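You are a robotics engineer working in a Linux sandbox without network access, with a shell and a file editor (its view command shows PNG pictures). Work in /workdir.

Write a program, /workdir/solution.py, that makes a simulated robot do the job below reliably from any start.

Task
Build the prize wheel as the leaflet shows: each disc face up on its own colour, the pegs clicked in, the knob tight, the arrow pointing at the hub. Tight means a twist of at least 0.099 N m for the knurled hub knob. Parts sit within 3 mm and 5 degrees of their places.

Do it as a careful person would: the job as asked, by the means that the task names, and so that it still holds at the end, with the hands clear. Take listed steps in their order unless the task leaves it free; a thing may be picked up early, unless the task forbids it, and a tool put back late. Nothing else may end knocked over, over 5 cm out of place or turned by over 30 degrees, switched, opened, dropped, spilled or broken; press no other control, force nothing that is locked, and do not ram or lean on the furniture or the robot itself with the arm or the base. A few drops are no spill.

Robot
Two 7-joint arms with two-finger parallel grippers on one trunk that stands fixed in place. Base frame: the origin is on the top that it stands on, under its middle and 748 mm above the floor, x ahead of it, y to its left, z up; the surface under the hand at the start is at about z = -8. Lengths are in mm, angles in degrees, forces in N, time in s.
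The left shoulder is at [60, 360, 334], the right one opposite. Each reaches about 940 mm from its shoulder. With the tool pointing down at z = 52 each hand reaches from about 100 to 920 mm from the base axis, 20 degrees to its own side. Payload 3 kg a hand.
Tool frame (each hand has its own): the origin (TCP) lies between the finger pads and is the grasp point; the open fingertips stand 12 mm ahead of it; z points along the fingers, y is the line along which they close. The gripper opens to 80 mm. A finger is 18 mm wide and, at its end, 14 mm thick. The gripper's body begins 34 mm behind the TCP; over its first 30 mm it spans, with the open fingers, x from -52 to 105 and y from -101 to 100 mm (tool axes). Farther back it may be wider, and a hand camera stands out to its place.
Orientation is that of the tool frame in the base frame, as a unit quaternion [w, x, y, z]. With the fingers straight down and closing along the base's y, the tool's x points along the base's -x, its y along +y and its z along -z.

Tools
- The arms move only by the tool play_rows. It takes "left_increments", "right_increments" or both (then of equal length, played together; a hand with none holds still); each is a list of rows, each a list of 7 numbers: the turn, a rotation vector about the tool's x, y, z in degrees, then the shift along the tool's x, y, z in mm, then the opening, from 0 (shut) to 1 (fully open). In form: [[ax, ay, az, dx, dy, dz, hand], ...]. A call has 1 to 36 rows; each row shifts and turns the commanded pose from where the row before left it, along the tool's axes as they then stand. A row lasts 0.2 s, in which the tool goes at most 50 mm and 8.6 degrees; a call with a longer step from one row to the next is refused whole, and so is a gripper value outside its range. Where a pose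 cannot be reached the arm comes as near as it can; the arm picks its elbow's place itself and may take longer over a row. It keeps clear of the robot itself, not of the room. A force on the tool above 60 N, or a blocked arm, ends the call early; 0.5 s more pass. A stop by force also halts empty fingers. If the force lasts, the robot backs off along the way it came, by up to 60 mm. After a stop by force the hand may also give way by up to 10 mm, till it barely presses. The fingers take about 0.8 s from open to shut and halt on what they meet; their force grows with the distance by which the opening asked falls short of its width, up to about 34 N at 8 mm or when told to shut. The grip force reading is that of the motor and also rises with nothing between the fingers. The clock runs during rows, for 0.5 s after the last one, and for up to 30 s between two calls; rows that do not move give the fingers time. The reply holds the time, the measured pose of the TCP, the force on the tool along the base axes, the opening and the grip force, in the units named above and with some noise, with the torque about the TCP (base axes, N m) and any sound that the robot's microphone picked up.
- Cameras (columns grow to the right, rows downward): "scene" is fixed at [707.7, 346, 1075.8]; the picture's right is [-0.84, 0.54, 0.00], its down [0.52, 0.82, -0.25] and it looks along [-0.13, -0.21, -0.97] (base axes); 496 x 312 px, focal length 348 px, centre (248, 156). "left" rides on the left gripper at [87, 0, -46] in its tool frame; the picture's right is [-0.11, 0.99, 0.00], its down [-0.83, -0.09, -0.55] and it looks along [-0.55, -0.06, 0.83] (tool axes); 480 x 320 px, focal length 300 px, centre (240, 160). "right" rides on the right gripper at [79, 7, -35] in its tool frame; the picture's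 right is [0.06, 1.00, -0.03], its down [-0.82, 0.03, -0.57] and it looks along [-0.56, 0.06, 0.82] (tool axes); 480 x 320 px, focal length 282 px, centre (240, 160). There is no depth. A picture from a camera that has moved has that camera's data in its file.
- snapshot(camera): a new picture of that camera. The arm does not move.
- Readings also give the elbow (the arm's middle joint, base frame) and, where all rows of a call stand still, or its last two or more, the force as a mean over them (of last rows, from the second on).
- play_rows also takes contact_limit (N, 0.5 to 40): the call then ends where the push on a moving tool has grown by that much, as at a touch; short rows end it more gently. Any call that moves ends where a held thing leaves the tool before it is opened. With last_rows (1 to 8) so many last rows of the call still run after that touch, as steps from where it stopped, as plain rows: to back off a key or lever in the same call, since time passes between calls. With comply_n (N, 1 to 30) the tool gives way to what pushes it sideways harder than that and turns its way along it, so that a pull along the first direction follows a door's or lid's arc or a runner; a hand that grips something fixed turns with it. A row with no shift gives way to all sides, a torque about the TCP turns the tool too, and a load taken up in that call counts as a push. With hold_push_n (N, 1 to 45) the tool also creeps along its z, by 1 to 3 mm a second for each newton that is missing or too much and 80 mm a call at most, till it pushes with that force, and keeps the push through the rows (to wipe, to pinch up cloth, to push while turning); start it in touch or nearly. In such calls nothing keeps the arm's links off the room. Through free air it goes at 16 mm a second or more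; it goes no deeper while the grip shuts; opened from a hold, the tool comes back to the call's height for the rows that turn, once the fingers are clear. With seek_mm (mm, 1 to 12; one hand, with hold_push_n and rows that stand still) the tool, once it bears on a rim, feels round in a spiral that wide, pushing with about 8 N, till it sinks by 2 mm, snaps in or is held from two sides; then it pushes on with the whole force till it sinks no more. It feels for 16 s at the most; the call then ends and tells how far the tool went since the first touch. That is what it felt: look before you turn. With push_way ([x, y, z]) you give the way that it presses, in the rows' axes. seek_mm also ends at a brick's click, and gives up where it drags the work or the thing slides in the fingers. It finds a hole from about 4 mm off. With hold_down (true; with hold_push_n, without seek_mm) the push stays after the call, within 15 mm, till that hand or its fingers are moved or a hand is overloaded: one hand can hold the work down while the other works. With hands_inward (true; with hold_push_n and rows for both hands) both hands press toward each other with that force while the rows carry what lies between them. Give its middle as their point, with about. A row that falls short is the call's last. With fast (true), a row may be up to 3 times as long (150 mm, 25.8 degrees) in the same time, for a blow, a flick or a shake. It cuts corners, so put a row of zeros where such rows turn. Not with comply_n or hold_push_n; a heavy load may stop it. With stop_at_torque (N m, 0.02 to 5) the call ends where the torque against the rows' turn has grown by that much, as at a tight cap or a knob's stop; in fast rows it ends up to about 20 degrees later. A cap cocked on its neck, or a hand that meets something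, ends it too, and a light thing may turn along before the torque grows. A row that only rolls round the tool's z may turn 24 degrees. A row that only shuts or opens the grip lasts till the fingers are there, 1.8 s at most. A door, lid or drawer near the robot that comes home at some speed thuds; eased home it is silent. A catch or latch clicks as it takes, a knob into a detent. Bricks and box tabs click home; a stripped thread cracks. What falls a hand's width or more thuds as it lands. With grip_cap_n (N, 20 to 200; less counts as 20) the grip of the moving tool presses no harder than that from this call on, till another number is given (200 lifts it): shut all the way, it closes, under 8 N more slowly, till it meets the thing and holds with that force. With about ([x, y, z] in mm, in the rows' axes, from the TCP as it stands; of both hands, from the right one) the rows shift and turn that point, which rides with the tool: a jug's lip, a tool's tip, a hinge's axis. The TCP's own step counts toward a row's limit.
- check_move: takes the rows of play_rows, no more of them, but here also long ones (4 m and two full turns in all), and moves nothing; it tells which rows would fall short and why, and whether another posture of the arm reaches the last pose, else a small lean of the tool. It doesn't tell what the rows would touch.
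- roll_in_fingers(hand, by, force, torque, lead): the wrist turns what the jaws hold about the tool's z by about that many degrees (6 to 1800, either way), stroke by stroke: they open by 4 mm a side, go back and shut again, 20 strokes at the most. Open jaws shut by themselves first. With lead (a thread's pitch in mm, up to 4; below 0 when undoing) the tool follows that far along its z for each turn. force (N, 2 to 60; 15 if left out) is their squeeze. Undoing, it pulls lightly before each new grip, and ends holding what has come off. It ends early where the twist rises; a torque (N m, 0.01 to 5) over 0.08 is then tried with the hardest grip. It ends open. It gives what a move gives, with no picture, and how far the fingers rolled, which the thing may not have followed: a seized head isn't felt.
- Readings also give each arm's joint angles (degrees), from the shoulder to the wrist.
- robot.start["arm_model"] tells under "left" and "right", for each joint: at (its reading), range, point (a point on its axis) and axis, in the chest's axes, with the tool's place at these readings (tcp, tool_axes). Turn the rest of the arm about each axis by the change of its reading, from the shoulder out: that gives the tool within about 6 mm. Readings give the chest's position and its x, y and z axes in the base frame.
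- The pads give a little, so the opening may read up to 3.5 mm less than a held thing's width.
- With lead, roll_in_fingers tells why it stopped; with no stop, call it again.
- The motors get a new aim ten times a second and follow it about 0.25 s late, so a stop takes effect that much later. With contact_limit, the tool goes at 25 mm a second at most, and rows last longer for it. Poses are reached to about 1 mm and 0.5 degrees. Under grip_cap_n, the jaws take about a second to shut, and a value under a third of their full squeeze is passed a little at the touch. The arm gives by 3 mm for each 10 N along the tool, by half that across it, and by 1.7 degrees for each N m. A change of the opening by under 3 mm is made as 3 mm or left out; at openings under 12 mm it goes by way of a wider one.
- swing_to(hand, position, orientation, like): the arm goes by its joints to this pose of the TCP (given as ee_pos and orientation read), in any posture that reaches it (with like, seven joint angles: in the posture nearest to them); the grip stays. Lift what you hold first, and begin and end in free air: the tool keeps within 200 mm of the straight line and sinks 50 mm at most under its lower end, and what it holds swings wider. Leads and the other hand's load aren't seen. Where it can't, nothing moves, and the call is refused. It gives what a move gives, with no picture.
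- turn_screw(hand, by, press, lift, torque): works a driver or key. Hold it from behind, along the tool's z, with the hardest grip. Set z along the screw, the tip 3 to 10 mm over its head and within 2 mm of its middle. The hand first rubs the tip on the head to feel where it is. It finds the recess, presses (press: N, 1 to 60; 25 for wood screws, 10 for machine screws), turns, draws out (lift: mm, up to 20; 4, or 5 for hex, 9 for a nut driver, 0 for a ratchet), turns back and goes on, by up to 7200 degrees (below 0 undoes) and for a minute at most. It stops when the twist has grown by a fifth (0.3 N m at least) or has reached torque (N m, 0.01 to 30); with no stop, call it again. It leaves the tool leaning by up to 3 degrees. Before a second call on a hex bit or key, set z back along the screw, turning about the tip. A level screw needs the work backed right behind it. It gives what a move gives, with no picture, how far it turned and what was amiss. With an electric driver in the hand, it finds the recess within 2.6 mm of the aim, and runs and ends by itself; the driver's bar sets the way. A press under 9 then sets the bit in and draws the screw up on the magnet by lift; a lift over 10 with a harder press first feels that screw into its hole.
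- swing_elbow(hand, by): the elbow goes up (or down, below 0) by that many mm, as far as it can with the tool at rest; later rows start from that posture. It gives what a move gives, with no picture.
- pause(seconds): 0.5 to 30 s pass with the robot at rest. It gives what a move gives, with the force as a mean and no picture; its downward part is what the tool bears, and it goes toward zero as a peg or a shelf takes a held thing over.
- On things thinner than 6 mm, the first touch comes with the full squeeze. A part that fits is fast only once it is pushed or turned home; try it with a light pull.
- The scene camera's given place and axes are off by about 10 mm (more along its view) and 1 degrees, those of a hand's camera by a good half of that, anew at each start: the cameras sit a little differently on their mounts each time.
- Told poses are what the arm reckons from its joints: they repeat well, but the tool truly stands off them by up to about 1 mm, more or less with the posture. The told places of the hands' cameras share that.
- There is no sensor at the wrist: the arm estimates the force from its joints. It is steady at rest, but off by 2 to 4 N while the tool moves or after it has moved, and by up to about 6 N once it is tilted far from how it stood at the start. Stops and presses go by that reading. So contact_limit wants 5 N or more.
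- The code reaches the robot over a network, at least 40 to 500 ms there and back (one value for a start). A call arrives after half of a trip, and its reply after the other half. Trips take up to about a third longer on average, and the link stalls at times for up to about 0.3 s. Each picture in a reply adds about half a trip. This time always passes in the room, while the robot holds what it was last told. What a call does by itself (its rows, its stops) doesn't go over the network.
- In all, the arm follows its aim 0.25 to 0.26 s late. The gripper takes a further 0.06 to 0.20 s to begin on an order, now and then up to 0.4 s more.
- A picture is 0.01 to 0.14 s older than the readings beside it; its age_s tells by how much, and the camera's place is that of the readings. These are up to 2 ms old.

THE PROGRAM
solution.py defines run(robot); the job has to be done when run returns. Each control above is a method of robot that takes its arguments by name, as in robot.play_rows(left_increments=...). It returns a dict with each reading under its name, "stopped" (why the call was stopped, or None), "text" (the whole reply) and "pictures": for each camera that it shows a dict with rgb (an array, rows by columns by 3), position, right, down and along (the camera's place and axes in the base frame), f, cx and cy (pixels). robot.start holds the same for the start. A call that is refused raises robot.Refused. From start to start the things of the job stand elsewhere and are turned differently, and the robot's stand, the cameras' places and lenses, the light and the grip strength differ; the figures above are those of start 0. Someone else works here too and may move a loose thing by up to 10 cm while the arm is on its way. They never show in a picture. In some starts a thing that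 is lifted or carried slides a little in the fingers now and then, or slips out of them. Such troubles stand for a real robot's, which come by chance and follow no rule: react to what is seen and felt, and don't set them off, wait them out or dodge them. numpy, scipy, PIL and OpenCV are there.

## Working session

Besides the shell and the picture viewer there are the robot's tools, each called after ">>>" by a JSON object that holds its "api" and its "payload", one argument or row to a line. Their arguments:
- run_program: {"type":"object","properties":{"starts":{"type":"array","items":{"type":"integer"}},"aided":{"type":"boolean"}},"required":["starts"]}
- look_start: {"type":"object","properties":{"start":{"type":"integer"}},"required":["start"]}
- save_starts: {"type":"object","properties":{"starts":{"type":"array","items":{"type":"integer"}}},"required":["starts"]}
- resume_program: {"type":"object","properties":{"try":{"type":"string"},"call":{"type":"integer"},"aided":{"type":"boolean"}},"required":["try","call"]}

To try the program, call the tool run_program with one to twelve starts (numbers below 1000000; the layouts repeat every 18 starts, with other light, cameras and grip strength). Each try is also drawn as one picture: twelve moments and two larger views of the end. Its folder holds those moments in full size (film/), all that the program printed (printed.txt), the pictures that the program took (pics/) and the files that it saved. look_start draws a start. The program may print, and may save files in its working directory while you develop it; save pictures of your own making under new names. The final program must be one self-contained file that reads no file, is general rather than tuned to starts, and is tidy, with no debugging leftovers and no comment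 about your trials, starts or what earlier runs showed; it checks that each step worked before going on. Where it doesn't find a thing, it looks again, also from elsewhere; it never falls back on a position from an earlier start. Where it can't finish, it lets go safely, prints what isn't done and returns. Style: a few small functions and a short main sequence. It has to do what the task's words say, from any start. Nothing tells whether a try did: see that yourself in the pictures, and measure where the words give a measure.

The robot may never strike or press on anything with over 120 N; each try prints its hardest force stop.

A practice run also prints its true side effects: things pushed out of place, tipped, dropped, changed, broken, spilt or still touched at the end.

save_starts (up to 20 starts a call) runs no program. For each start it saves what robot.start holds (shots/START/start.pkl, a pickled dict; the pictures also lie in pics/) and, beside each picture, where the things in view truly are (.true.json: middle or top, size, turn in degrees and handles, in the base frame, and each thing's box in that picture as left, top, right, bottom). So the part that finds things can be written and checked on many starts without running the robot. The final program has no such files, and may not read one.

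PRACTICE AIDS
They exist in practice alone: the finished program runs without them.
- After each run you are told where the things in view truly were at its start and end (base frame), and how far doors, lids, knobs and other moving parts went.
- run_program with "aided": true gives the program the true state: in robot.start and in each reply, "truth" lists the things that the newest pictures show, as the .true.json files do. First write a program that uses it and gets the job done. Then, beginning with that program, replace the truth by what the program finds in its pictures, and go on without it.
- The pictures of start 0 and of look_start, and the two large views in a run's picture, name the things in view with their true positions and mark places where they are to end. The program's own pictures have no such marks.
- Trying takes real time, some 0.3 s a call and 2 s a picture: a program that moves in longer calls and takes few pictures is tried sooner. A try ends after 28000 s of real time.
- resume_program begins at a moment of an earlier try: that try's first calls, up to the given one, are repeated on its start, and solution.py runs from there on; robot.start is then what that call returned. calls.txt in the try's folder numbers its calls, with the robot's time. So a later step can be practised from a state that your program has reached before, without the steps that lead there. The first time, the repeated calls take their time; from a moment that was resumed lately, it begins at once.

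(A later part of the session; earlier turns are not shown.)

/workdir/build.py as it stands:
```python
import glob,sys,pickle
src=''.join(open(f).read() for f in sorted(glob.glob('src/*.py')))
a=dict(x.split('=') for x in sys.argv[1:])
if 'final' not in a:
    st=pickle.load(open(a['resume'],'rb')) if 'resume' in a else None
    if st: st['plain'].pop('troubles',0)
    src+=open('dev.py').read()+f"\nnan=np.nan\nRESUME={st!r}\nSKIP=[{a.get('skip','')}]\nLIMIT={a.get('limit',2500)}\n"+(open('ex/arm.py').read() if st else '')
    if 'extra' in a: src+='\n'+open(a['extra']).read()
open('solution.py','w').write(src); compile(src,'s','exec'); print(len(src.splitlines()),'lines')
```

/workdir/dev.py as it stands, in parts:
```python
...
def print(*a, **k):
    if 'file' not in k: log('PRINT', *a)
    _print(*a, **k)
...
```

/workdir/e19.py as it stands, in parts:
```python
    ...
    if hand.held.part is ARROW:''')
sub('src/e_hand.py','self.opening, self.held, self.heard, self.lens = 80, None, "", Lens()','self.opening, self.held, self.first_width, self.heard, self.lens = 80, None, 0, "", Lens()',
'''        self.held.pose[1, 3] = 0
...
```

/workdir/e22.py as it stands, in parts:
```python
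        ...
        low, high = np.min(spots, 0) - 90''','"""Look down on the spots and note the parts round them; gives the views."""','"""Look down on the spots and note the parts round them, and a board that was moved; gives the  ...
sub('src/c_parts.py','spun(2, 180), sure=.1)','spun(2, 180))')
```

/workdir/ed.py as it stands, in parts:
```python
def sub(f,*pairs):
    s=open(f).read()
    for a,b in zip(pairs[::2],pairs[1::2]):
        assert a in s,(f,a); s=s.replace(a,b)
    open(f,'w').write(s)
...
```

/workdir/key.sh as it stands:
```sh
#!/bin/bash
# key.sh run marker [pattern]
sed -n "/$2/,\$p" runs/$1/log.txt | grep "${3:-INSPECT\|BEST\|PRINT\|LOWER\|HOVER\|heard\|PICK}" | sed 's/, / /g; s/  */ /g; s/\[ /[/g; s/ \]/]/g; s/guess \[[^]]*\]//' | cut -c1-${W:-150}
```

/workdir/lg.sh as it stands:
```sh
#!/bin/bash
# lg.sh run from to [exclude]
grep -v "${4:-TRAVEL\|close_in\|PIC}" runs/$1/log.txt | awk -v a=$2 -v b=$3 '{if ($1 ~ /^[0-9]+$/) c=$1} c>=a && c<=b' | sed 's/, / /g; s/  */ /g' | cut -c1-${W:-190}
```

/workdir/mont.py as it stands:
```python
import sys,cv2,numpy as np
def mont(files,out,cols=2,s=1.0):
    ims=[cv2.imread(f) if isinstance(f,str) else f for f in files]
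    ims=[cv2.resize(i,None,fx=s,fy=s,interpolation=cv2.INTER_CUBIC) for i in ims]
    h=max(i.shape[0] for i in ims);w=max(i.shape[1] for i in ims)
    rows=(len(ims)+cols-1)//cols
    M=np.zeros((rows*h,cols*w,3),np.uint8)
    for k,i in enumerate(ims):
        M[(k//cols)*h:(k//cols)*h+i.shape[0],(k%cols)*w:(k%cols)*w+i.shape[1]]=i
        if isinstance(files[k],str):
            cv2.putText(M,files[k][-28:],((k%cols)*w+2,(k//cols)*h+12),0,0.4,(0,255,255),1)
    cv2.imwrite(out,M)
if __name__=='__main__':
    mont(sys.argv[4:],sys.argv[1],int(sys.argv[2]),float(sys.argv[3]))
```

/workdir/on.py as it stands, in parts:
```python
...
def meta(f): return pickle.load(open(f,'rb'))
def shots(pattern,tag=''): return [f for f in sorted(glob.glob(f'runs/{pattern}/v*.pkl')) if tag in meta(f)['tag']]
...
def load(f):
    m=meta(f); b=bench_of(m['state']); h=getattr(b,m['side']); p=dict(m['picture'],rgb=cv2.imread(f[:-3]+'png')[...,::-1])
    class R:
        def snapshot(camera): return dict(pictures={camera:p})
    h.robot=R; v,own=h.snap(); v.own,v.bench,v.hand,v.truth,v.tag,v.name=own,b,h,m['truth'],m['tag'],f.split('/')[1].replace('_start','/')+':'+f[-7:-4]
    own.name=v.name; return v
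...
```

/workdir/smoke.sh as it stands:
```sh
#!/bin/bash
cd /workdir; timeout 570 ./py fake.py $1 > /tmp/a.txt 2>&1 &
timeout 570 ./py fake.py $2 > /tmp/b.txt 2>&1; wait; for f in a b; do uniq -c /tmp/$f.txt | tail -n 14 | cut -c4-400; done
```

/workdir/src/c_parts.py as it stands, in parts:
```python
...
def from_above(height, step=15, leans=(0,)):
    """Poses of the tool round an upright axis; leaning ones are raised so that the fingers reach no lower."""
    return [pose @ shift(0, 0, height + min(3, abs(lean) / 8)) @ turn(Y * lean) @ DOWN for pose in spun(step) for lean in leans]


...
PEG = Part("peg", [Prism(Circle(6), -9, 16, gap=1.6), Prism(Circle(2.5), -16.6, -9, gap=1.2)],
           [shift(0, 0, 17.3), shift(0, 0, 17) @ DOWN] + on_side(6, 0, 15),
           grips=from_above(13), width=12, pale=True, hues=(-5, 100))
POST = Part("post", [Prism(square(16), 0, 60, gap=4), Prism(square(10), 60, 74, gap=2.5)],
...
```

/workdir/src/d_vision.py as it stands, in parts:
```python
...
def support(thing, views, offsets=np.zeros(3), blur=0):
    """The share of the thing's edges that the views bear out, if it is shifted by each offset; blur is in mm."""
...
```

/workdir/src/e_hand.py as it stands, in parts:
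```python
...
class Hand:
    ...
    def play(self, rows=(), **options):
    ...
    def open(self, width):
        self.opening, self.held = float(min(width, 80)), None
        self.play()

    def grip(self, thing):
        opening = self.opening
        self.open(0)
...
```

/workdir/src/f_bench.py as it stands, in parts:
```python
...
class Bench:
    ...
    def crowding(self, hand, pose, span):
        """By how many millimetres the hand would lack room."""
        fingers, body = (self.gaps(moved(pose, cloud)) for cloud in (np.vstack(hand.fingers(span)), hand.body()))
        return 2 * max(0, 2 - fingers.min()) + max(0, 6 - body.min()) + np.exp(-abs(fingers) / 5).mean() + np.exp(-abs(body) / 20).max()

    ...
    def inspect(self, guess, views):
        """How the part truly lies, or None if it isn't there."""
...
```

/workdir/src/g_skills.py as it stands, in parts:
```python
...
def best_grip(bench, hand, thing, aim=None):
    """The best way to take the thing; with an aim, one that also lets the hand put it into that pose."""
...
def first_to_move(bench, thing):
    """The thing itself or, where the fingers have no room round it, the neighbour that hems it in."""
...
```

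```bash
cd /workdir && W=185 ./lg.sh 035_start78 232 262 "TRAVEL\|close_in"; echo; W=185 ./lg.sh 035_start75 189 248 "TRAVEL\|close_in\|travel\|look\|let_go\|^    " | cut -c1-170
```

```text
 232 588.1 l travel.fly 13 [357.7 448.5 102.1] F [-1.2 -0.3 1.1] w 48.8 q [ 0 164 -49 36 56] 
 233 588.1 PIC 72 left place_disc.take.find.look_round.look
 233 588.1 INSPECT guess [335.9 484.4 -2.8] 0.46 -> disc [338. 484.7 4. ] tilt 19 ERR [-0.3 0.5 -0.3] true tilt 20 orange c 0.57
 233 588.1 BEST_GRIP [331.7 484.1 22.3] x [-0.9 -0.2 0.3] open 55 crowd 0.2 z [-0.3 -0.1 -1. ]
 234 592.7 l travel.fly 9 [316.0 482.8 67.3] F [-0.4 -0.3 -0.2] w 55.1 q [ -9 165 -3 30 -11] 
 235 592.7 PIC 73 left place_disc.take.pick
 239 598.9 l grasp.feel_to 5 [332.1 484.0 22.2] F [-0.5 -0.4 -0.3] w 55.1 q [ -7 160 2 23 -13] 
 240 600.8 l grip.open 1 [332.1 484.0 22.3] F [-0.5 -0.3 -0.4] w 40.6 q [ -7 160 2 23 -13] 
 241 602.3 l lift.move 3 [324.0 483.5 44.7] F [-0.7 -0.3 -1.2] w 40.6 q [ -8 163 0 26 -12] 
 241 602.3 PICK held [-10.8 0. 15.8] [-18.9 142.7 -6. ]
 242 606.3 l travel.fly 14 [383.6 124.1 79.1] F [0.1 -0.3 -2.2] w 40.6 q [ 20 153 105 25 28] 
 243 606.3 PIC 74 left place_disc.hover
 243 606.3 HOVER goal [385.1 124. 53.5] x [ 0.1 -0.8 0.6] crowd 3.3 held [-10.8 0. 15.8] disc [383.7 123.5 60. ] tilt 0 ERR [-0.3 -0.5 0.1] true tilt 3 orange
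 247 612.5 l lower.feel_to 6 [385.0 123.5 55.2] F [-0.1 0.1 -1.4] w 40.6 q [ 19 150 110 24 21] {'stopped': 'TOUCH'}
 247 612.5 LOWER 1.7 off [-0.1 -0.5]
 248 613.8 l let_go.open 1 [384.0 123.4 55.5] F [-5.5 -0.5 -0.4] w 49.2 q [ 19 150 111 24 21] 
 249 615.1 l let_go.move 2 [384.9 124.1 84.2] F [0.0 -0.9 -2.1] w 49.5 q [ 20 153 104 25 30] 
 253 624.4 l grasp.feel_to 8 [385.3 123.4 50.4] F [-1.2 0.2 -0.8] w 49.5 q [ 25 122 152 -30 71] 
 254 625.8 l grip.open 1 [385.3 123.4 50.6] F [-0.9 0.0 -0.9] w 47.9 q [ 25 122 152 -30 71] 
 255 627.3 l lift.move 3 [385.0 123.7 74.8] F [-1.1 -0.5 -0.2] w 40.3 q [ 28 122 154 -32 69] 
 256 628.8 l travel.fly 34 [384.6 123.9 93.5] F [-0.5 -1.6 0.0] w 40.3 q [ 19 122 164 -33 59] 
 256 628.8 PRINT Mishap: the disc slid in the fingers
 257 629.9 l recover.move 2 [384.1 124.7 100.2] F [-0.1 -1.5 -0.7] w 40.3 q [ 20 123 164 -32 59] 
 258 636.4 l travel.fly 18 [459.7 -40.0 42.7] F [-0.5 -0.2 0.3] w 40.3 q [-53 118 61 45 -38] 
 259 639.8 l lay_down.feel_to 18 [460.4 -40.2 16.8] F [-0.6 -1.3 0.6] w 40.3 q [-50 116 64 44 -40] {'stopped': 'TOUCH'}
 260 641.4 l let_go.open 1 [459.1 -39.6 16.5] F [-0.5 -0.3 0.1] w 49.2 q [-50 116 64 44 -40] 
 261 642.7 l let_go.move 2 [459.2 -40.1 46.9] F [0.0 0.2 -1.3] w 49.2 q [-53 118 61 45 -38] 
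 261 642.7 ===== discs_are_in
 262 644.4 l unwind.move 4 [459.0 -40.0 197.2] F [0.0 -0.9 -0.1] w 49.2 q [-73 120 45 57 -30] 

 189 562.4 l grasp.feel_to 6 [485.8 297.0 26.2] F [-0.4 -0.8 1.2] w 54.7 q [ 7 143 18 23 35] 
 190 564.2 l grip.open 1 [485.8 297.0 26.2] F [-0.7 0.4 1.4] w 40.1 q [ 7 143 18 23 35] 
 191 565.7 l lift.move 3 [485.8 297.0 49.8] F [-1.7 1.6 0.3] w 40.1 q [ 6 144 17 26 36] 
 191 565.7 PICK held [-4.3 0. 17.6] [-64.7 156.2 -7. ]
 193 568.7 PIC 64 left place_disc.hover
 193 568.7 HOVER goal [559.8 130.2 51.7] x [-1. -0. 0.2] crowd 2.9 held [-4.3 0. 17.6] disc [561.2 130.7 58.6] tilt 0 ERR [0.2 0.7 0.7] true tilt 0 purple
 197 575.2 l lower.feel_to 6 [560.0 129.2 53.2] F [-1.1 -1.3 2.5] w 40.1 q [ 11 118 -2 41 26] {'stopped': 'TOUCH'}
 197 575.2 LOWER 1.5 off [ 0.2 -1. ]
 203 586.8 l grasp.feel_to 8 [561.1 129.9 49.6] F [-0.9 0.3 0.3] w 49.0 q [ 24 125 -27 28 -59] 
 204 588.6 l grip.open 1 [561.0 129.8 49.8] F [-1.4 0.5 0.6] w 40.1 q [ 24 125 -27 28 -59] 
 205 590.1 l lift.move 3 [561.0 130.4 74.1] F [-2.4 -1.4 0.1] w 40.1 q [ 26 126 -25 30 -61] 
 207 593.7 PIC 65 left place_disc.hover
 207 593.7 HOVER goal [561. 129. 49.8] x [-1. -0. -0.] crowd 3.8 held [ 0.2 0. 16.2] disc [560.1 129.7 58.6] tilt 0 ERR [-0.9 0.7 0.7] true tilt 0 purple
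 211 600.0 l lower.feel_to 6 [560.8 128.6 52.3] F [-1.5 -1.2 3.4] w 40.1 q [ 8 126 -9 26 32] {'stopped': 'TOUCH'}
 211 600.0 LOWER 2.5 off [-0.2 -0.4]
 217 611.6 l grasp.feel_to 7 [561.1 129.4 57.9] F [-1.7 -0.4 2.8] w 49.0 q [ 28 124 -31 30 -73] {'stopped': 'TOUCH'}
 217 611.6 PRINT Mishap: the fingers met something beside the disc
 218 612.9 l recover.move 2 [560.3 129.3 87.7] F [-1.8 1.3 0.3] w 49.0 q [ 31 126 -28 32 -76] 
 218 612.9 ===== discs_are_in
 219 614.5 l unwind.move 3 [559.7 129.2 195.9] F [-1.0 -0.5 0.7] w 49.0 q [ 40 126 -14 44 -85] 
 224 622.3 VIEW_WHEEL wheel [502.6 111.4 33.6] tilt 0 ERR [0.6 0.4 1.1] true tilt 0 six-co yaw 75.6 sup 0.58
 224 622.3 TAKE_STOCK {'disc': [0] 'peg': []}
 230 631.4 SCAN 
 234 643.7 INSPECT guess [560.5 128.1 33.6] 0.47 -> disc [560.5 128.6 33.6] tilt 0 ERR [0.5 1.6 0.7] true tilt 0 purple c 0.34
 234 643.7 BEST_GRIP [560.5 128.6 53. ] x [-0.6 0.6 0.4] open 55 crowd 0.4 z [-0.3 0.3 -0.9]
 236 648.5 PIC 73 left place_disc.take.pick
 240 654.8 l grasp.feel_to 5 [560.2 128.3 53.0] F [-0.5 0.0 0.5] w 55.1 q [ 12 106 -16 61 -7] 
 241 656.6 l grip.open 1 [560.3 128.4 53.1] F [-1.6 -0.4 0.7] w 39.8 q [ 12 106 -16 61 -8] 
 242 658.1 l lift.move 3 [560.3 128.5 77.2] F [0.2 0.3 -0.7] w 39.8 q [ 12 107 -16 63 -8] 
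 242 658.1 PICK held [-8.1 0. 17.7] [ 60.9 145.1 12.6]
 244 660.5 PIC 74 left place_disc.hover
 244 660.5 HOVER goal [561.2 128.2 53.1] x [-0.6 0.6 0.4] crowd 2.1 held [-8.1 0. 17.7] disc [561.5 128.3 58.4] tilt 0 ERR [0.4 1.2 0.5] true tilt 0 purple
 248 666.9 l lower.feel_to 6 [560.8 127.8 53.5] F [-3.3 -1.2 1.7] w 39.8 q [ 12 106 -16 62 -7] {'stopped': 'TOUCH'}
 248 666.9 LOWER 0.4 off [-0.4 -0.4]
```

```bash
cd /workdir && cat > e23.py <<'E'
from ed import *
sub('src/e_hand.py','''        self.opening, self.held = float(min(width, 80)), None
        self.play()
''','''        self.opening, self.held = float(min(width, 80)), None
        self.play()
        if abs(self.width - self.opening) > 2:  # the fingers may have begun late
            self.play()
''')
E
./py e23.py; (./py chk.py '027*'; ./py chk.py '03[2-4]*') | grep -v "stand" | sed 's/crowd.*peg tries/tries/; s/tilts.*//; s/\.0//g' | tr -d "'," | paste - - | cut -c1-150;  W=130 ./key.sh 035_start73 "= pegs_are_in" "click.move\|LOWER\|ease_off" | awk '{print}' | sed 's/ q \[[^]]*\]//' | head -100 | grep -B3 -A1 "snap\|LOWER" | grep -v "^--"
```

```text
027_start21 pegs [1/8 1/9 1/8 0/8 2/8 2/8] 	    tries 6 head 0 snaps 6 maxF 48.2
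027_start22 pegs [2/9 1/9 1/9 2/9 1/9 1/9] 	    tries 6 head 0 snaps 6 maxF 29.9
027_start23 pegs [0/9 1/9 2/9 1/8 1/8 0/8] 	    tries 29 head 1 snaps 7 maxF 59.8
027_start26 pegs [1/9 0/9 0/9 0/9 1/9] 	    tries 6 head 0 snaps 6 maxF 35.4
027_start29 pegs [2/9 0/9 0/9 1/9 1/9 1/9] 	    tries 6 head 0 snaps 6 maxF 41.9
027_start32 pegs [] 	    tries 0 head 0 snaps 0 maxF 3.2
027_start33 pegs [1/8 1/8 0/8 0/8 0/8 0/8] 	    tries 6 head 0 snaps 6 maxF 35
027_start34 pegs [2/9 1/9 1/9 0/10 2/9 1/9] 	    tries 8 head 0 snaps 8 maxF 10.5
032_start37 pegs [] 	    tries 0 head 0 snaps 0 maxF 4.3
032_start38 pegs [] 	    tries 0 head 0 snaps 0 maxF 26.2
032_start40 pegs [1/9 1/9 0/9 0/9 0/9] 	    tries 7 head 1 snaps 6 maxF 47.9
032_start42 pegs [0/7 1/7 0/7 1/7 1/7 1/7] 	    tries 6 head 0 snaps 6 maxF 38
032_start43 pegs [] 	    tries 0 head 0 snaps 0 maxF 5.6
032_start45 pegs [1/8 0/7 1/8 1/8 1/8 1/8 2/8] 	    tries 6 head 0 snaps 6 maxF 19.9
032_start47 pegs [1/9 1/9 0/10 1/9 0/9 1/9] 	    tries 6 head 0 snaps 6 maxF 18.6
032_start48 pegs [] 	    tries 0 head 0 snaps 0 maxF 3.1
033_start49 pegs [] 	    tries 0 head 0 snaps 0 maxF 5.4
033_start50 pegs [1/8 0/8 0/8 0/8 1/8 0/8] 	    tries 7 head 0 snaps 6 maxF 37.1
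033_start51 pegs [] 	    tries 0 head 0 snaps 0 maxF 3.1
033_start52 pegs [2/9 2/9 0/9 0/9 1/9 1/9] 	    tries 9 head 0 snaps 6 maxF 51.3
033_start53 pegs [0/8 0/8 0/8 0/8 0/8 0/9] 	    tries 7 head 0 snaps 7 maxF 35.9
033_start56 pegs [4/13 2/10] 	    tries 2 head 0 snaps 1 maxF 33.9
033_start57 pegs [] 	    tries 0 head 0 snaps 0 maxF 3.8
033_start58 pegs [2/10 3/12] 	    tries 2 head 0 snaps 2 maxF 13.5
034_start59 pegs [0/8 1/8 1/8 1/8 1/8 0/8] 	    tries 6 head 0 snaps 6 maxF 32.3
034_start60 pegs [2/7 1/7 1/7 0/7 1/13 2/8] 	    tries 6 head 0 snaps 5 maxF 49.1
034_start61 pegs [0/9 1/8 1/8 1/8 1/8 0/8] 	    tries 6 head 0 snaps 6 maxF 51.2
034_start62 pegs [1/9 0/9 1/9 2/9 1/9 0/9] 	    tries 7 head 0 snaps 6 maxF 49.1
034_start63 pegs [0/8 0/8 0/7 0/8 1/8 1/8] 	    tries 6 head 0 snaps 6 maxF 49
034_start64 pegs [0/8 0/8 0/8 0/8 0/8] 	    tries 10 head 0 snaps 5 maxF 52.2
034_start65 pegs [] 	    tries 0 head 0 snaps 0 maxF 5.5
034_start66 pegs [0/8 0/8 0/8 1/8 1/8 2/8] 	    tries 6 head 0 snaps 6 maxF 23.1
034_start67 pegs [0/8 0/8 0/8 0/8 0/8 0/8] 	    tries 6 head 0 snaps 6 maxF 49.4
034_start68 pegs [1/8 1/8 0/8 2/9 1/8 2/8] 	    tries 6 head 0 snaps 6 maxF 26.7
034_start69 pegs [1/8 0/8 0/8 1/8 0/8 1/8] 	    tries 6 head 0 snaps 6 maxF 48.3
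034_start70 pegs [0/9 0/9 0/9 0/9 0/9 0/10] 	    tries 6 head 0 snaps 6 maxF 50.4
 356 724.0 LOWER 5.4 off [0.2 1.1]
 357 724.8 r click.move 1 [472.7 -65.0 72.0] F [-1.5 2.5 7.0] w 10.5 
 359 726.5 r click.move 1 [472.8 -65.4 71.3] F [-2.4 -0.3 18.4] w 10.5 
 360 727.3 r click.move 1 [472.9 -65.6 69.2] F [-1.7 0.1 20.1] w 10.5 
 361 728.2 r click.move 1 [473.1 -65.6 68.7] F [-3.1 -0.7 26.0] w 10.5 
 362 729.0 r click.move 1 [472.5 -66.0 64.4] F [-1.8 1.2 19.8] w 10.5 {'heard': 'snap'}
 363 729.8 r ease_off.move 1 [472.3 -65.8 64.7] F [-1.0 1.8 6.8] w 10.5 
 391 776.9 LOWER 4.7 off [-0.1 -1.2]
 392 777.7 l click.move 1 [559.4 -28.5 66.9] F [1.3 0.3 5.0] w 10.5 
 396 781.1 l click.move 1 [559.4 -28.6 64.9] F [-1.5 1.9 23.9] w 10.8 
 397 781.9 l click.move 1 [559.1 -28.6 62.9] F [-0.5 0.5 26.1] w 10.8 
 398 782.8 l click.move 1 [559.2 -28.7 62.4] F [-1.9 2.2 31.8] w 10.8 
 399 783.6 l click.move 1 [559.1 -28.5 58.5] F [1.3 -0.9 27.2] w 10.8 {'heard': 'snap'}
 400 784.5 l ease_off.move 1 [559.3 -28.3 58.8] F [3.2 -2.2 11.6] w 10.8 
 401 785.3 l ease_off.move 1 [559.4 -28.2 59.0] F [3.3 -2.5 5.7] w 10.8 
 458 877.6 LOWER 5.6 off [0.9 0.4]
 459 878.5 r click.move 1 [398.8 -10.4 71.0] F [-2.0 0.9 5.6] w 10.5 
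 460 879.3 r click.move 1 [398.6 -10.3 70.6] F [-4.1 -0.1 11.8] w 10.5 
 461 880.1 r click.move 1 [398.4 -10.2 70.2] F [-4.6 -1.0 19.0] w 10.5 
 462 881.0 r click.move 1 [397.7 -9.9 67.9] F [-4.5 -1.5 19.3] w 10.5 
 463 881.8 r click.move 1 [397.8 -10.5 64.0] F [-3.8 1.7 17.6] w 10.5 {'heard': 'snap'}
 464 882.7 r ease_off.move 1 [397.9 -10.7 64.4] F [-0.2 2.8 5.2] w 10.5 
 504 948.4 LOWER 6.0 off [0.6 0.8]
 505 949.2 r click.move 1 [569.9 67.5 71.5] F [-1.4 1.5 4.9] w 10.5 
 512 955.1 r click.move 1 [569.6 67.4 69.3] F [-5.7 -0.8 37.9] w 10.8 
 513 955.9 r click.move 1 [569.6 67.5 69.1] F [-5.6 -0.7 41.7] w 10.8 
 514 956.8 r click.move 1 [569.5 67.6 68.9] F [-6.1 -1.0 46.9] w 10.8 
 515 957.6 r click.move 1 [567.6 66.1 58.3] F [-3.6 2.2 31.7] w 11.5 {'heard': 'snap'}
 516 958.4 r ease_off.move 1 [567.8 66.0 58.6] F [-1.7 2.4 16.4] w 11.5 
 517 959.3 r ease_off.move 1 [567.9 65.8 58.9] F [0.2 3.4 7.3] w 11.2 
 518 960.1 r ease_off.move 1 [568.0 65.7 59.1] F [-0.9 2.4 4.5] w 11.2 
 558 1026.0 LOWER 5.4 off [0.4 0.4]
 559 1026.9 r click.move 1 [407.7 83.7 71.5] F [-2.8 -0.3 5.0] w 10.5 
 561 1028.6 r click.move 1 [407.4 83.4 70.6] F [-4.5 -0.4 15.3] w 10.5 
 562 1029.4 r click.move 1 [407.6 83.2 68.6] F [-4.8 0.2 17.2] w 10.5 
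 563 1030.3 r click.move 1 [407.6 83.3 67.9] F [-5.3 -0.3 21.5] w 10.5 
 564 1031.1 r click.move 1 [407.1 83.3 63.9] F [-4.1 1.3 21.4] w 10.5 {'heard': 'snap'}
 565 1031.9 r ease_off.move 1 [406.8 82.6 64.5] F [-3.9 1.0 6.8] w 10.5 
 605 1099.0 LOWER 5.4 off [0.5 0.8]
 606 1099.8 r click.move 1 [493.4 122.0 71.9] F [-2.3 0.9 6.1] w 10.5 
 608 1101.5 r click.move 1 [492.8 122.1 70.1] F [-2.5 0.7 12.8] w 10.5 
 609 1102.3 r click.move 1 [492.8 122.0 69.6] F [-2.2 1.2 16.2] w 10.5 
 610 1103.2 r click.move 1 [492.6 121.9 69.1] F [-2.2 2.4 19.1] w 10.5 
 611 1104.0 r click.move 1 [492.5 122.1 65.2] F [-2.4 1.9 19.8] w 10.5 {'heard': 'snap'}
 612 1104.8 r ease_off.move 1 [492.1 122.1 65.5] F [-1.6 5.3 7.8] w 10.5 
 613 1105.7 r ease_off.move 1 [491.6 122.2 65.5] F [-2.0 4.5 4.7] w 10.5 
 653 1172.2 LOWER 11.7 off [0.2 -0.3]
 688 1233.8 LOWER -0.4 off [0. -0.6]
```

```bash
cd /workdir && ls runs/035_start71/s03*.pkl runs/034_start64/s0[56]*.pkl; python3 build.py resume=runs/035_start71/s0387.pkl limit=1150
```

```text
runs/034_start64/s0530.pkl
runs/034_start64/s0580.pkl
runs/034_start64/s0619.pkl
runs/034_start64/s0640.pkl
runs/034_start64/s0664.pkl
runs/034_start64/s0686.pkl
runs/035_start71/s0318.pkl
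runs/035_start71/s0322.pkl
runs/035_start71/s0356.pkl
runs/035_start71/s0387.pkl
1760 lines
```

>>> {"api": "resume_program", "payload": {
  "try": "035_start71",
  "call": 387,
  "aided": true
}}

```text
start 71: the program ran to its end; ended at 1189 s after 274 calls; force stops 0; side effects: none; picture: runs/036_start71/film.png
truly, at the start (base frame, mm): prize wheel stand middle [492.0, 57.0, 37.0], turned -93.0 degrees; nylon bearing middle [663.0, -116.0, 18.0], turned -73.0 degrees; six-colour prize wheel middle [467.0, -217.0, 29.0], turned -14.0 degrees; red prize disc middle [426.0, 341.0, 19.0], turned -29.0 degrees; yellow prize disc middle [506.0, 396.0, 19.0], turned 6.0 degrees; green prize disc middle [384.0, 280.0, 7.0], turned 105.0 degrees; orange prize disc middle [420.0, 475.0, 7.0], turned -32.0 degrees; blue prize disc middle [482.0, 249.0, 19.0], turned 158.0 degrees; purple prize disc middle [550.0, 353.0, 19.0], turned 6.0 degrees; pointer post middle [613.0, -275.0, 48.0], turned -140.0 degrees; arrow pointer middle [650.0, 435.0, 18.0], turned 38.0 degrees; rim peg middle [667.0, 255.0, 18.0], turned 44.0 degrees; rim peg middle [633.0, 291.0, 18.0], turned 117.0 degrees; rim peg middle [621.0, 369.0, 28.0], turned 40.0 degrees; rim peg middle [677.0, 156.0, 6.0], turned 104.0 degrees; rim peg middle [704.0, 292.0, 18.0], turned 154.0 degrees
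truly, at the end (base frame, mm): prize wheel stand middle [492.0, 56.0, 37.0], turned -93.0 degrees; six-colour prize wheel middle [492.0, 55.0, 48.0], turned 54.0 degrees; red prize disc middle [529.0, 106.0, 46.0], turned 11.0 degrees; yellow prize disc middle [467.0, 113.0, 46.0], turned 103.0 degrees; green prize disc middle [430.0, 63.0, 46.0], turned -110.0 degrees; orange prize disc middle [455.0, 5.0, 46.0], turned 35.0 degrees; blue prize disc middle [517.0, -2.0, 46.0], turned 162.0 degrees; purple prize disc middle [554.0, 49.0, 46.0], turned 0.0 degrees; pointer post middle [613.0, -275.0, 48.0], turned -140.0 degrees; arrow pointer middle [602.0, 440.0, 18.0], turned 32.0 degrees; rim peg middle [577.0, 92.0, 56.0], turned 9.0 degrees; rim peg middle [567.0, 1.0, 56.0], turned 37.0 degrees; rim peg middle [482.0, -36.0, 56.0], turned 126.0 degrees; rim peg middle [677.0, 156.0, 6.0], turned 104.0 degrees; rim peg middle [408.0, 19.0, 56.0], turned -22.0 degrees; rim peg middle [418.0, 110.0, 56.0], turned 132.0 degrees
Not done: peg, disc, post, arrow
end 1188.7 calls 661 pics 39 MB 201
```

```bash
cd /workdir; python3 build.py resume=runs/034_start64/s0619.pkl limit=2000 skip=6,7
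```

```text
1760 lines
```

>>> {"api": "resume_program", "payload": {
  "try": "034_start64",
  "call": 619,
  "aided": true
}}

```text
start 64: the program ran to its end; ended at 2140 s after 428 calls; force stops 0; side effects: none; picture: runs/037_start64/film.png
truly, at the start (base frame, mm): prize wheel stand middle [425.0, 25.0, 28.0], turned 90.0 degrees; nylon bearing middle [559.0, -182.0, 9.0], turned 42.0 degrees; six-colour prize wheel middle [423.0, -260.0, 21.0], turned 166.0 degrees; red prize disc middle [273.0, 377.0, -1.0], turned 154.0 degrees; yellow prize disc middle [444.0, 268.0, 11.0], turned -22.0 degrees; green prize disc middle [447.0, 345.0, 11.0], turned -170.0 degrees; orange prize disc middle [361.0, 254.0, 11.0], turned -13.0 degrees; blue prize disc middle [470.0, 482.0, 8.0], turned -104.0 degrees; purple prize disc middle [385.0, 404.0, 11.0], turned 11.0 degrees; pointer post middle [578.0, -333.0, 38.0], turned 18.0 degrees; arrow pointer middle [515.0, 411.0, 9.0], turned -143.0 degrees; rim peg middle [511.0, 261.0, 9.0], turned -141.0 degrees; rim peg middle [537.0, 313.0, 20.0], turned -72.0 degrees; rim peg middle [566.0, 381.0, 20.0], turned 92.0 degrees; rim peg middle [599.0, 298.0, 9.0], turned 93.0 degrees; rim peg middle [585.0, 336.0, 9.0], turned 164.0 degrees
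truly, at the end (base frame, mm): prize wheel stand middle [424.0, 26.0, 28.0], turned 90.0 degrees; six-colour prize wheel middle [424.0, 26.0, 38.0], turned -132.0 degrees; red prize disc middle [384.0, -19.0, 36.0], turned 82.0 degrees; yellow prize disc middle [442.0, -32.0, 36.0], turned -20.0 degrees; green prize disc middle [483.0, 14.0, 36.0], turned -109.0 degrees; orange prize disc middle [465.0, 70.0, 36.0], turned 22.0 degrees; blue prize disc middle [406.0, 83.0, 36.0], turned 142.0 degrees; purple prize disc middle [365.0, 38.0, 36.0], turned -123.0 degrees; pointer post middle [578.0, -333.0, 38.0], turned 18.0 degrees; arrow pointer middle [514.0, 408.0, 9.0], turned -144.0 degrees; rim peg middle [284.0, 75.0, -2.0], turned 113.0 degrees; rim peg middle [490.0, -34.0, 46.0], turned -57.0 degrees; rim peg middle [359.0, 85.0, 46.0], turned -178.0 degrees; rim peg middle [406.0, -61.0, 46.0], turned 153.0 degrees; rim peg middle [509.0, 53.0, 46.0], turned 94.0 degrees; rim peg middle [340.0, -1.0, 46.0], turned -172.0 degrees
Mishap: the fingers shut without the peg
Mishap: the fingers met something beside the peg
Mishap: no peg is to be seen
Not done: peg, disc, post, arrow
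end 2140.0 calls 1047 pics 134 MB 224
```

```bash
cd /workdir && W=175 ./key.sh 037_start64 "= pegs_are_in" "INSPECT\|BEST\|PRINT\|grasp.feel\|lay_down.feel\|TAKE_STOCK" | grep -v None | sed 's/ q \[[^]]*\]//' | uniq; grep -c "> None" runs/037_start64/log.txt; cat > t67.py <<'E'
from on import *
for f in shots('037_start64'):
    m=meta(f)
    if any('rim peg' in t['name'] and t['centre'][0]<320 for t in m['truth']): print(f,m['state']['call'],m['tag']); break
E
./py t67.py
```

```text
 624 1262.8 TAKE_STOCK {'disc': [1 4 5 2 3 0] 'peg': [2 3]}
 687 1417.8 INSPECT  0.32 -> peg [627. 418.3 9.1] tilt 90 ERR [71. 11.3 0.1] true tilt 90 rim pe c 0.29
 687 1417.8 BEST_GRIP [630.5 410.9 16.9] x [0.4 -0.9 -0.] open 21 crowd 1.0 z [-0. 0. -1.]
 693 1426.6 l grasp.feel_to 6 [630.8 412.1 17.3] F [-1.6 -0.8 2.1] w 21.6 
 730 1485.2 TAKE_STOCK {'disc': [1 4 5 2 3 0] 'peg': [2 3 1]}
 735 1495.0 INSPECT  0.30 -> peg [582.7 328.6 9.1] tilt 90 ERR [0.7 -0.4 0.1] true tilt 90 rim pe c 0.23
 735 1495.0 BEST_GRIP [582.6 328.3 16.9] x [-1. 0.3 -0.] open 36 crowd 1.0 z [0. 0. -1.]
 741 1504.4 l grasp.feel_to 6 [582.9 328.4 16.6] F [0.6 -0.4 1.6] w 36.5 
 746 1515.4 l lay_down.feel_to 18 [500.5 320.0 16.5] F [0.3 1.7 1.6] w 31.0 {'stopped': 'TOUCH'}
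 752 1523.5 INSPECT  1.00 -> peg [499.8 319.7 9.1] tilt 90 ERR [-0.2 -0.3 0.1] true tilt 90 rim pe c 0.32
 752 1523.5 BEST_GRIP [491.6 319.8 16.9] x [-1. 0. -0.] open 21 crowd 1.0 z [0. -0. -1.]
 758 1532.7 l grasp.feel_to 6 [491.7 320.5 17.1] F [0.5 -0.2 2.2] w 21.1 
 797 1588.3 TAKE_STOCK {'disc': [1 4 5 2 3 0] 'peg': [2 3 1 4]}
 801 1595.0 INSPECT  0.30 -> peg [557.3 406.7 9.1] tilt 90 ERR [1.3 -0.3 0.1] true tilt 90 rim pe c 0.26
 801 1595.0 BEST_GRIP [552.3 400.3 16.9] x [-0.6 -0.8 -0.] open 15 crowd 1.0 z [0. 0. -1.]
 807 1603.8 l grasp.feel_to 6 [552.2 399.9 16.8] F [-0.4 1.3 1.1] w 15.8 
 848 1661.9 TAKE_STOCK {'disc': [1 4 5 2 3 0] 'peg': [2 3 1 4 0]}
 908 1802.7 INSPECT  0.20 -> peg [504.2 -24.5 42.7] tilt 90 ERR [14.2 9.5 -3.3] true tilt 0 rim pe c 0.20
 908 1802.7 BEST_GRIP [507.9 -25.9 50.5] x [-1. 0.3 -0.] open 38 crowd 0.4 z [0. 0. -1.]
 914 1813.8 r grasp.feel_to 5 [508.3 -26.6 51.4] F [-0.3 0.1 1.0] w 37.9 
 916 1816.4 PRINT Mishap: the fingers shut without the peg
 921 1823.2 TAKE_STOCK {'disc': [1 4 5 2 3 0] 'peg': [2 3 1 4 0]}
 931 1846.8 INSPECT  0.20 -> peg [361. 4.7 41.8] tilt 90 ERR [-45. 65.7 -4.2] true tilt 0 rim pe c 0.20
 931 1846.8 BEST_GRIP [366.2 -1.6 49.5] x [0.6 -0.8 -0.] open 38 crowd 3.1 z [-0. -0. -1.]
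 937 1857.6 r grasp.feel_to 6 [365.5 -3.0 55.2] F [-2.1 1.9 2.4] w 37.9 {'stopped': 'TOUCH'}
 937 1857.6 PRINT Mishap: the fingers met something beside the peg
 942 1866.2 TAKE_STOCK {'disc': [1 4 5 2 3 0] 'peg': [2 3 1 4 0]}
1044 2132.9 PRINT Mishap: no peg is to be seen
1045 2134.9 PRINT Not done: peg disc post arrow
1047 2140.0 PRINT end 2140.0 calls 1047 pics 134 MB 224
31
runs/037_start64/v001.pkl 622 pegs_are_in.take_stock.view_wheel.look
```

```bash
cd /workdir && cat > e24.py <<'E'
from ed import *
sub('src/c_parts.py','           grips=from_above(13), width=12','           sure=.22, grips=from_above(13), width=12')
E
./py e24.py; cat > t68.py <<'E'
from on import *
views=[load(f'runs/034_start64/v{n}.pkl') for n in (146,147)]; b=views[1].bench; b.missed={PEG}
g=min((t for t in b.loose if t.part is PEG),key=lambda t:np.linalg.norm(t.place-(465,-34,35))); b.loose.remove(g)
t=b.inspect(g,views); print(t.place)
for i in range(3):
    print('crowd',b.crowding(b.busy,*best_grip(b,b.busy,t)))
    f=first_to_move(b,t); print(f.part.name,f.place,f.score)
    if f is t: break
    print(' crowd of that',b.crowding(b.busy,*best_grip(b,b.busy,f)), support(f,views)); b.loose.remove(t)
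E
./py t68.py; python3 build.py; ./smoke.sh "3 slip=disc,arrow" "16 slip=bearing,wheel" | cut -c1-120; python3 build.py limit=2600
```

```text
[464.29 -33.35  34.73]
crowd 9.256977421733593
disc [434.81 -33.73  29.06] 0.0
 crowd of that 0.5873550468426313 0.45817511182212967
crowd 7.406980646442203
disc [480.75   5.59  29.06] 0.0
 crowd of that 0.584206743485249 0.3811232950807791
crowd 6.448269356538632
peg [464.29 -33.35  34.73] 0.33101913822619955
1759 lines
   1 Mishap: the disc slipped out of the fingers
   1 Mishap: the arrow slipped out of the fingers
   1 end 764.000000000032 calls 602 pics 162 MB 268
   1 cpu 124 [('wh', 0, 0, 20), ('be', 0, 0, 1), ('kn', 0, 0, 47), ('po', -69, 111, 0), ('di', 13, 59, 20), ('di', -57, 
   1 peak MB 268
   1 Mishap: the bearing slipped out of the fingers
   1 Mishap: the wheel slipped out of the fingers
   1 end 791.8000000000357 calls 616 pics 164 MB 260
   1 cpu 250 [('wh', 0, 0, 22), ('be', 0, 0, 1), ('kn', 0, 0, 52), ('po', -118, 83, 0), ('di', 63, -23, 22), ('di', -11,
   1 peak MB 260
1759 lines
```

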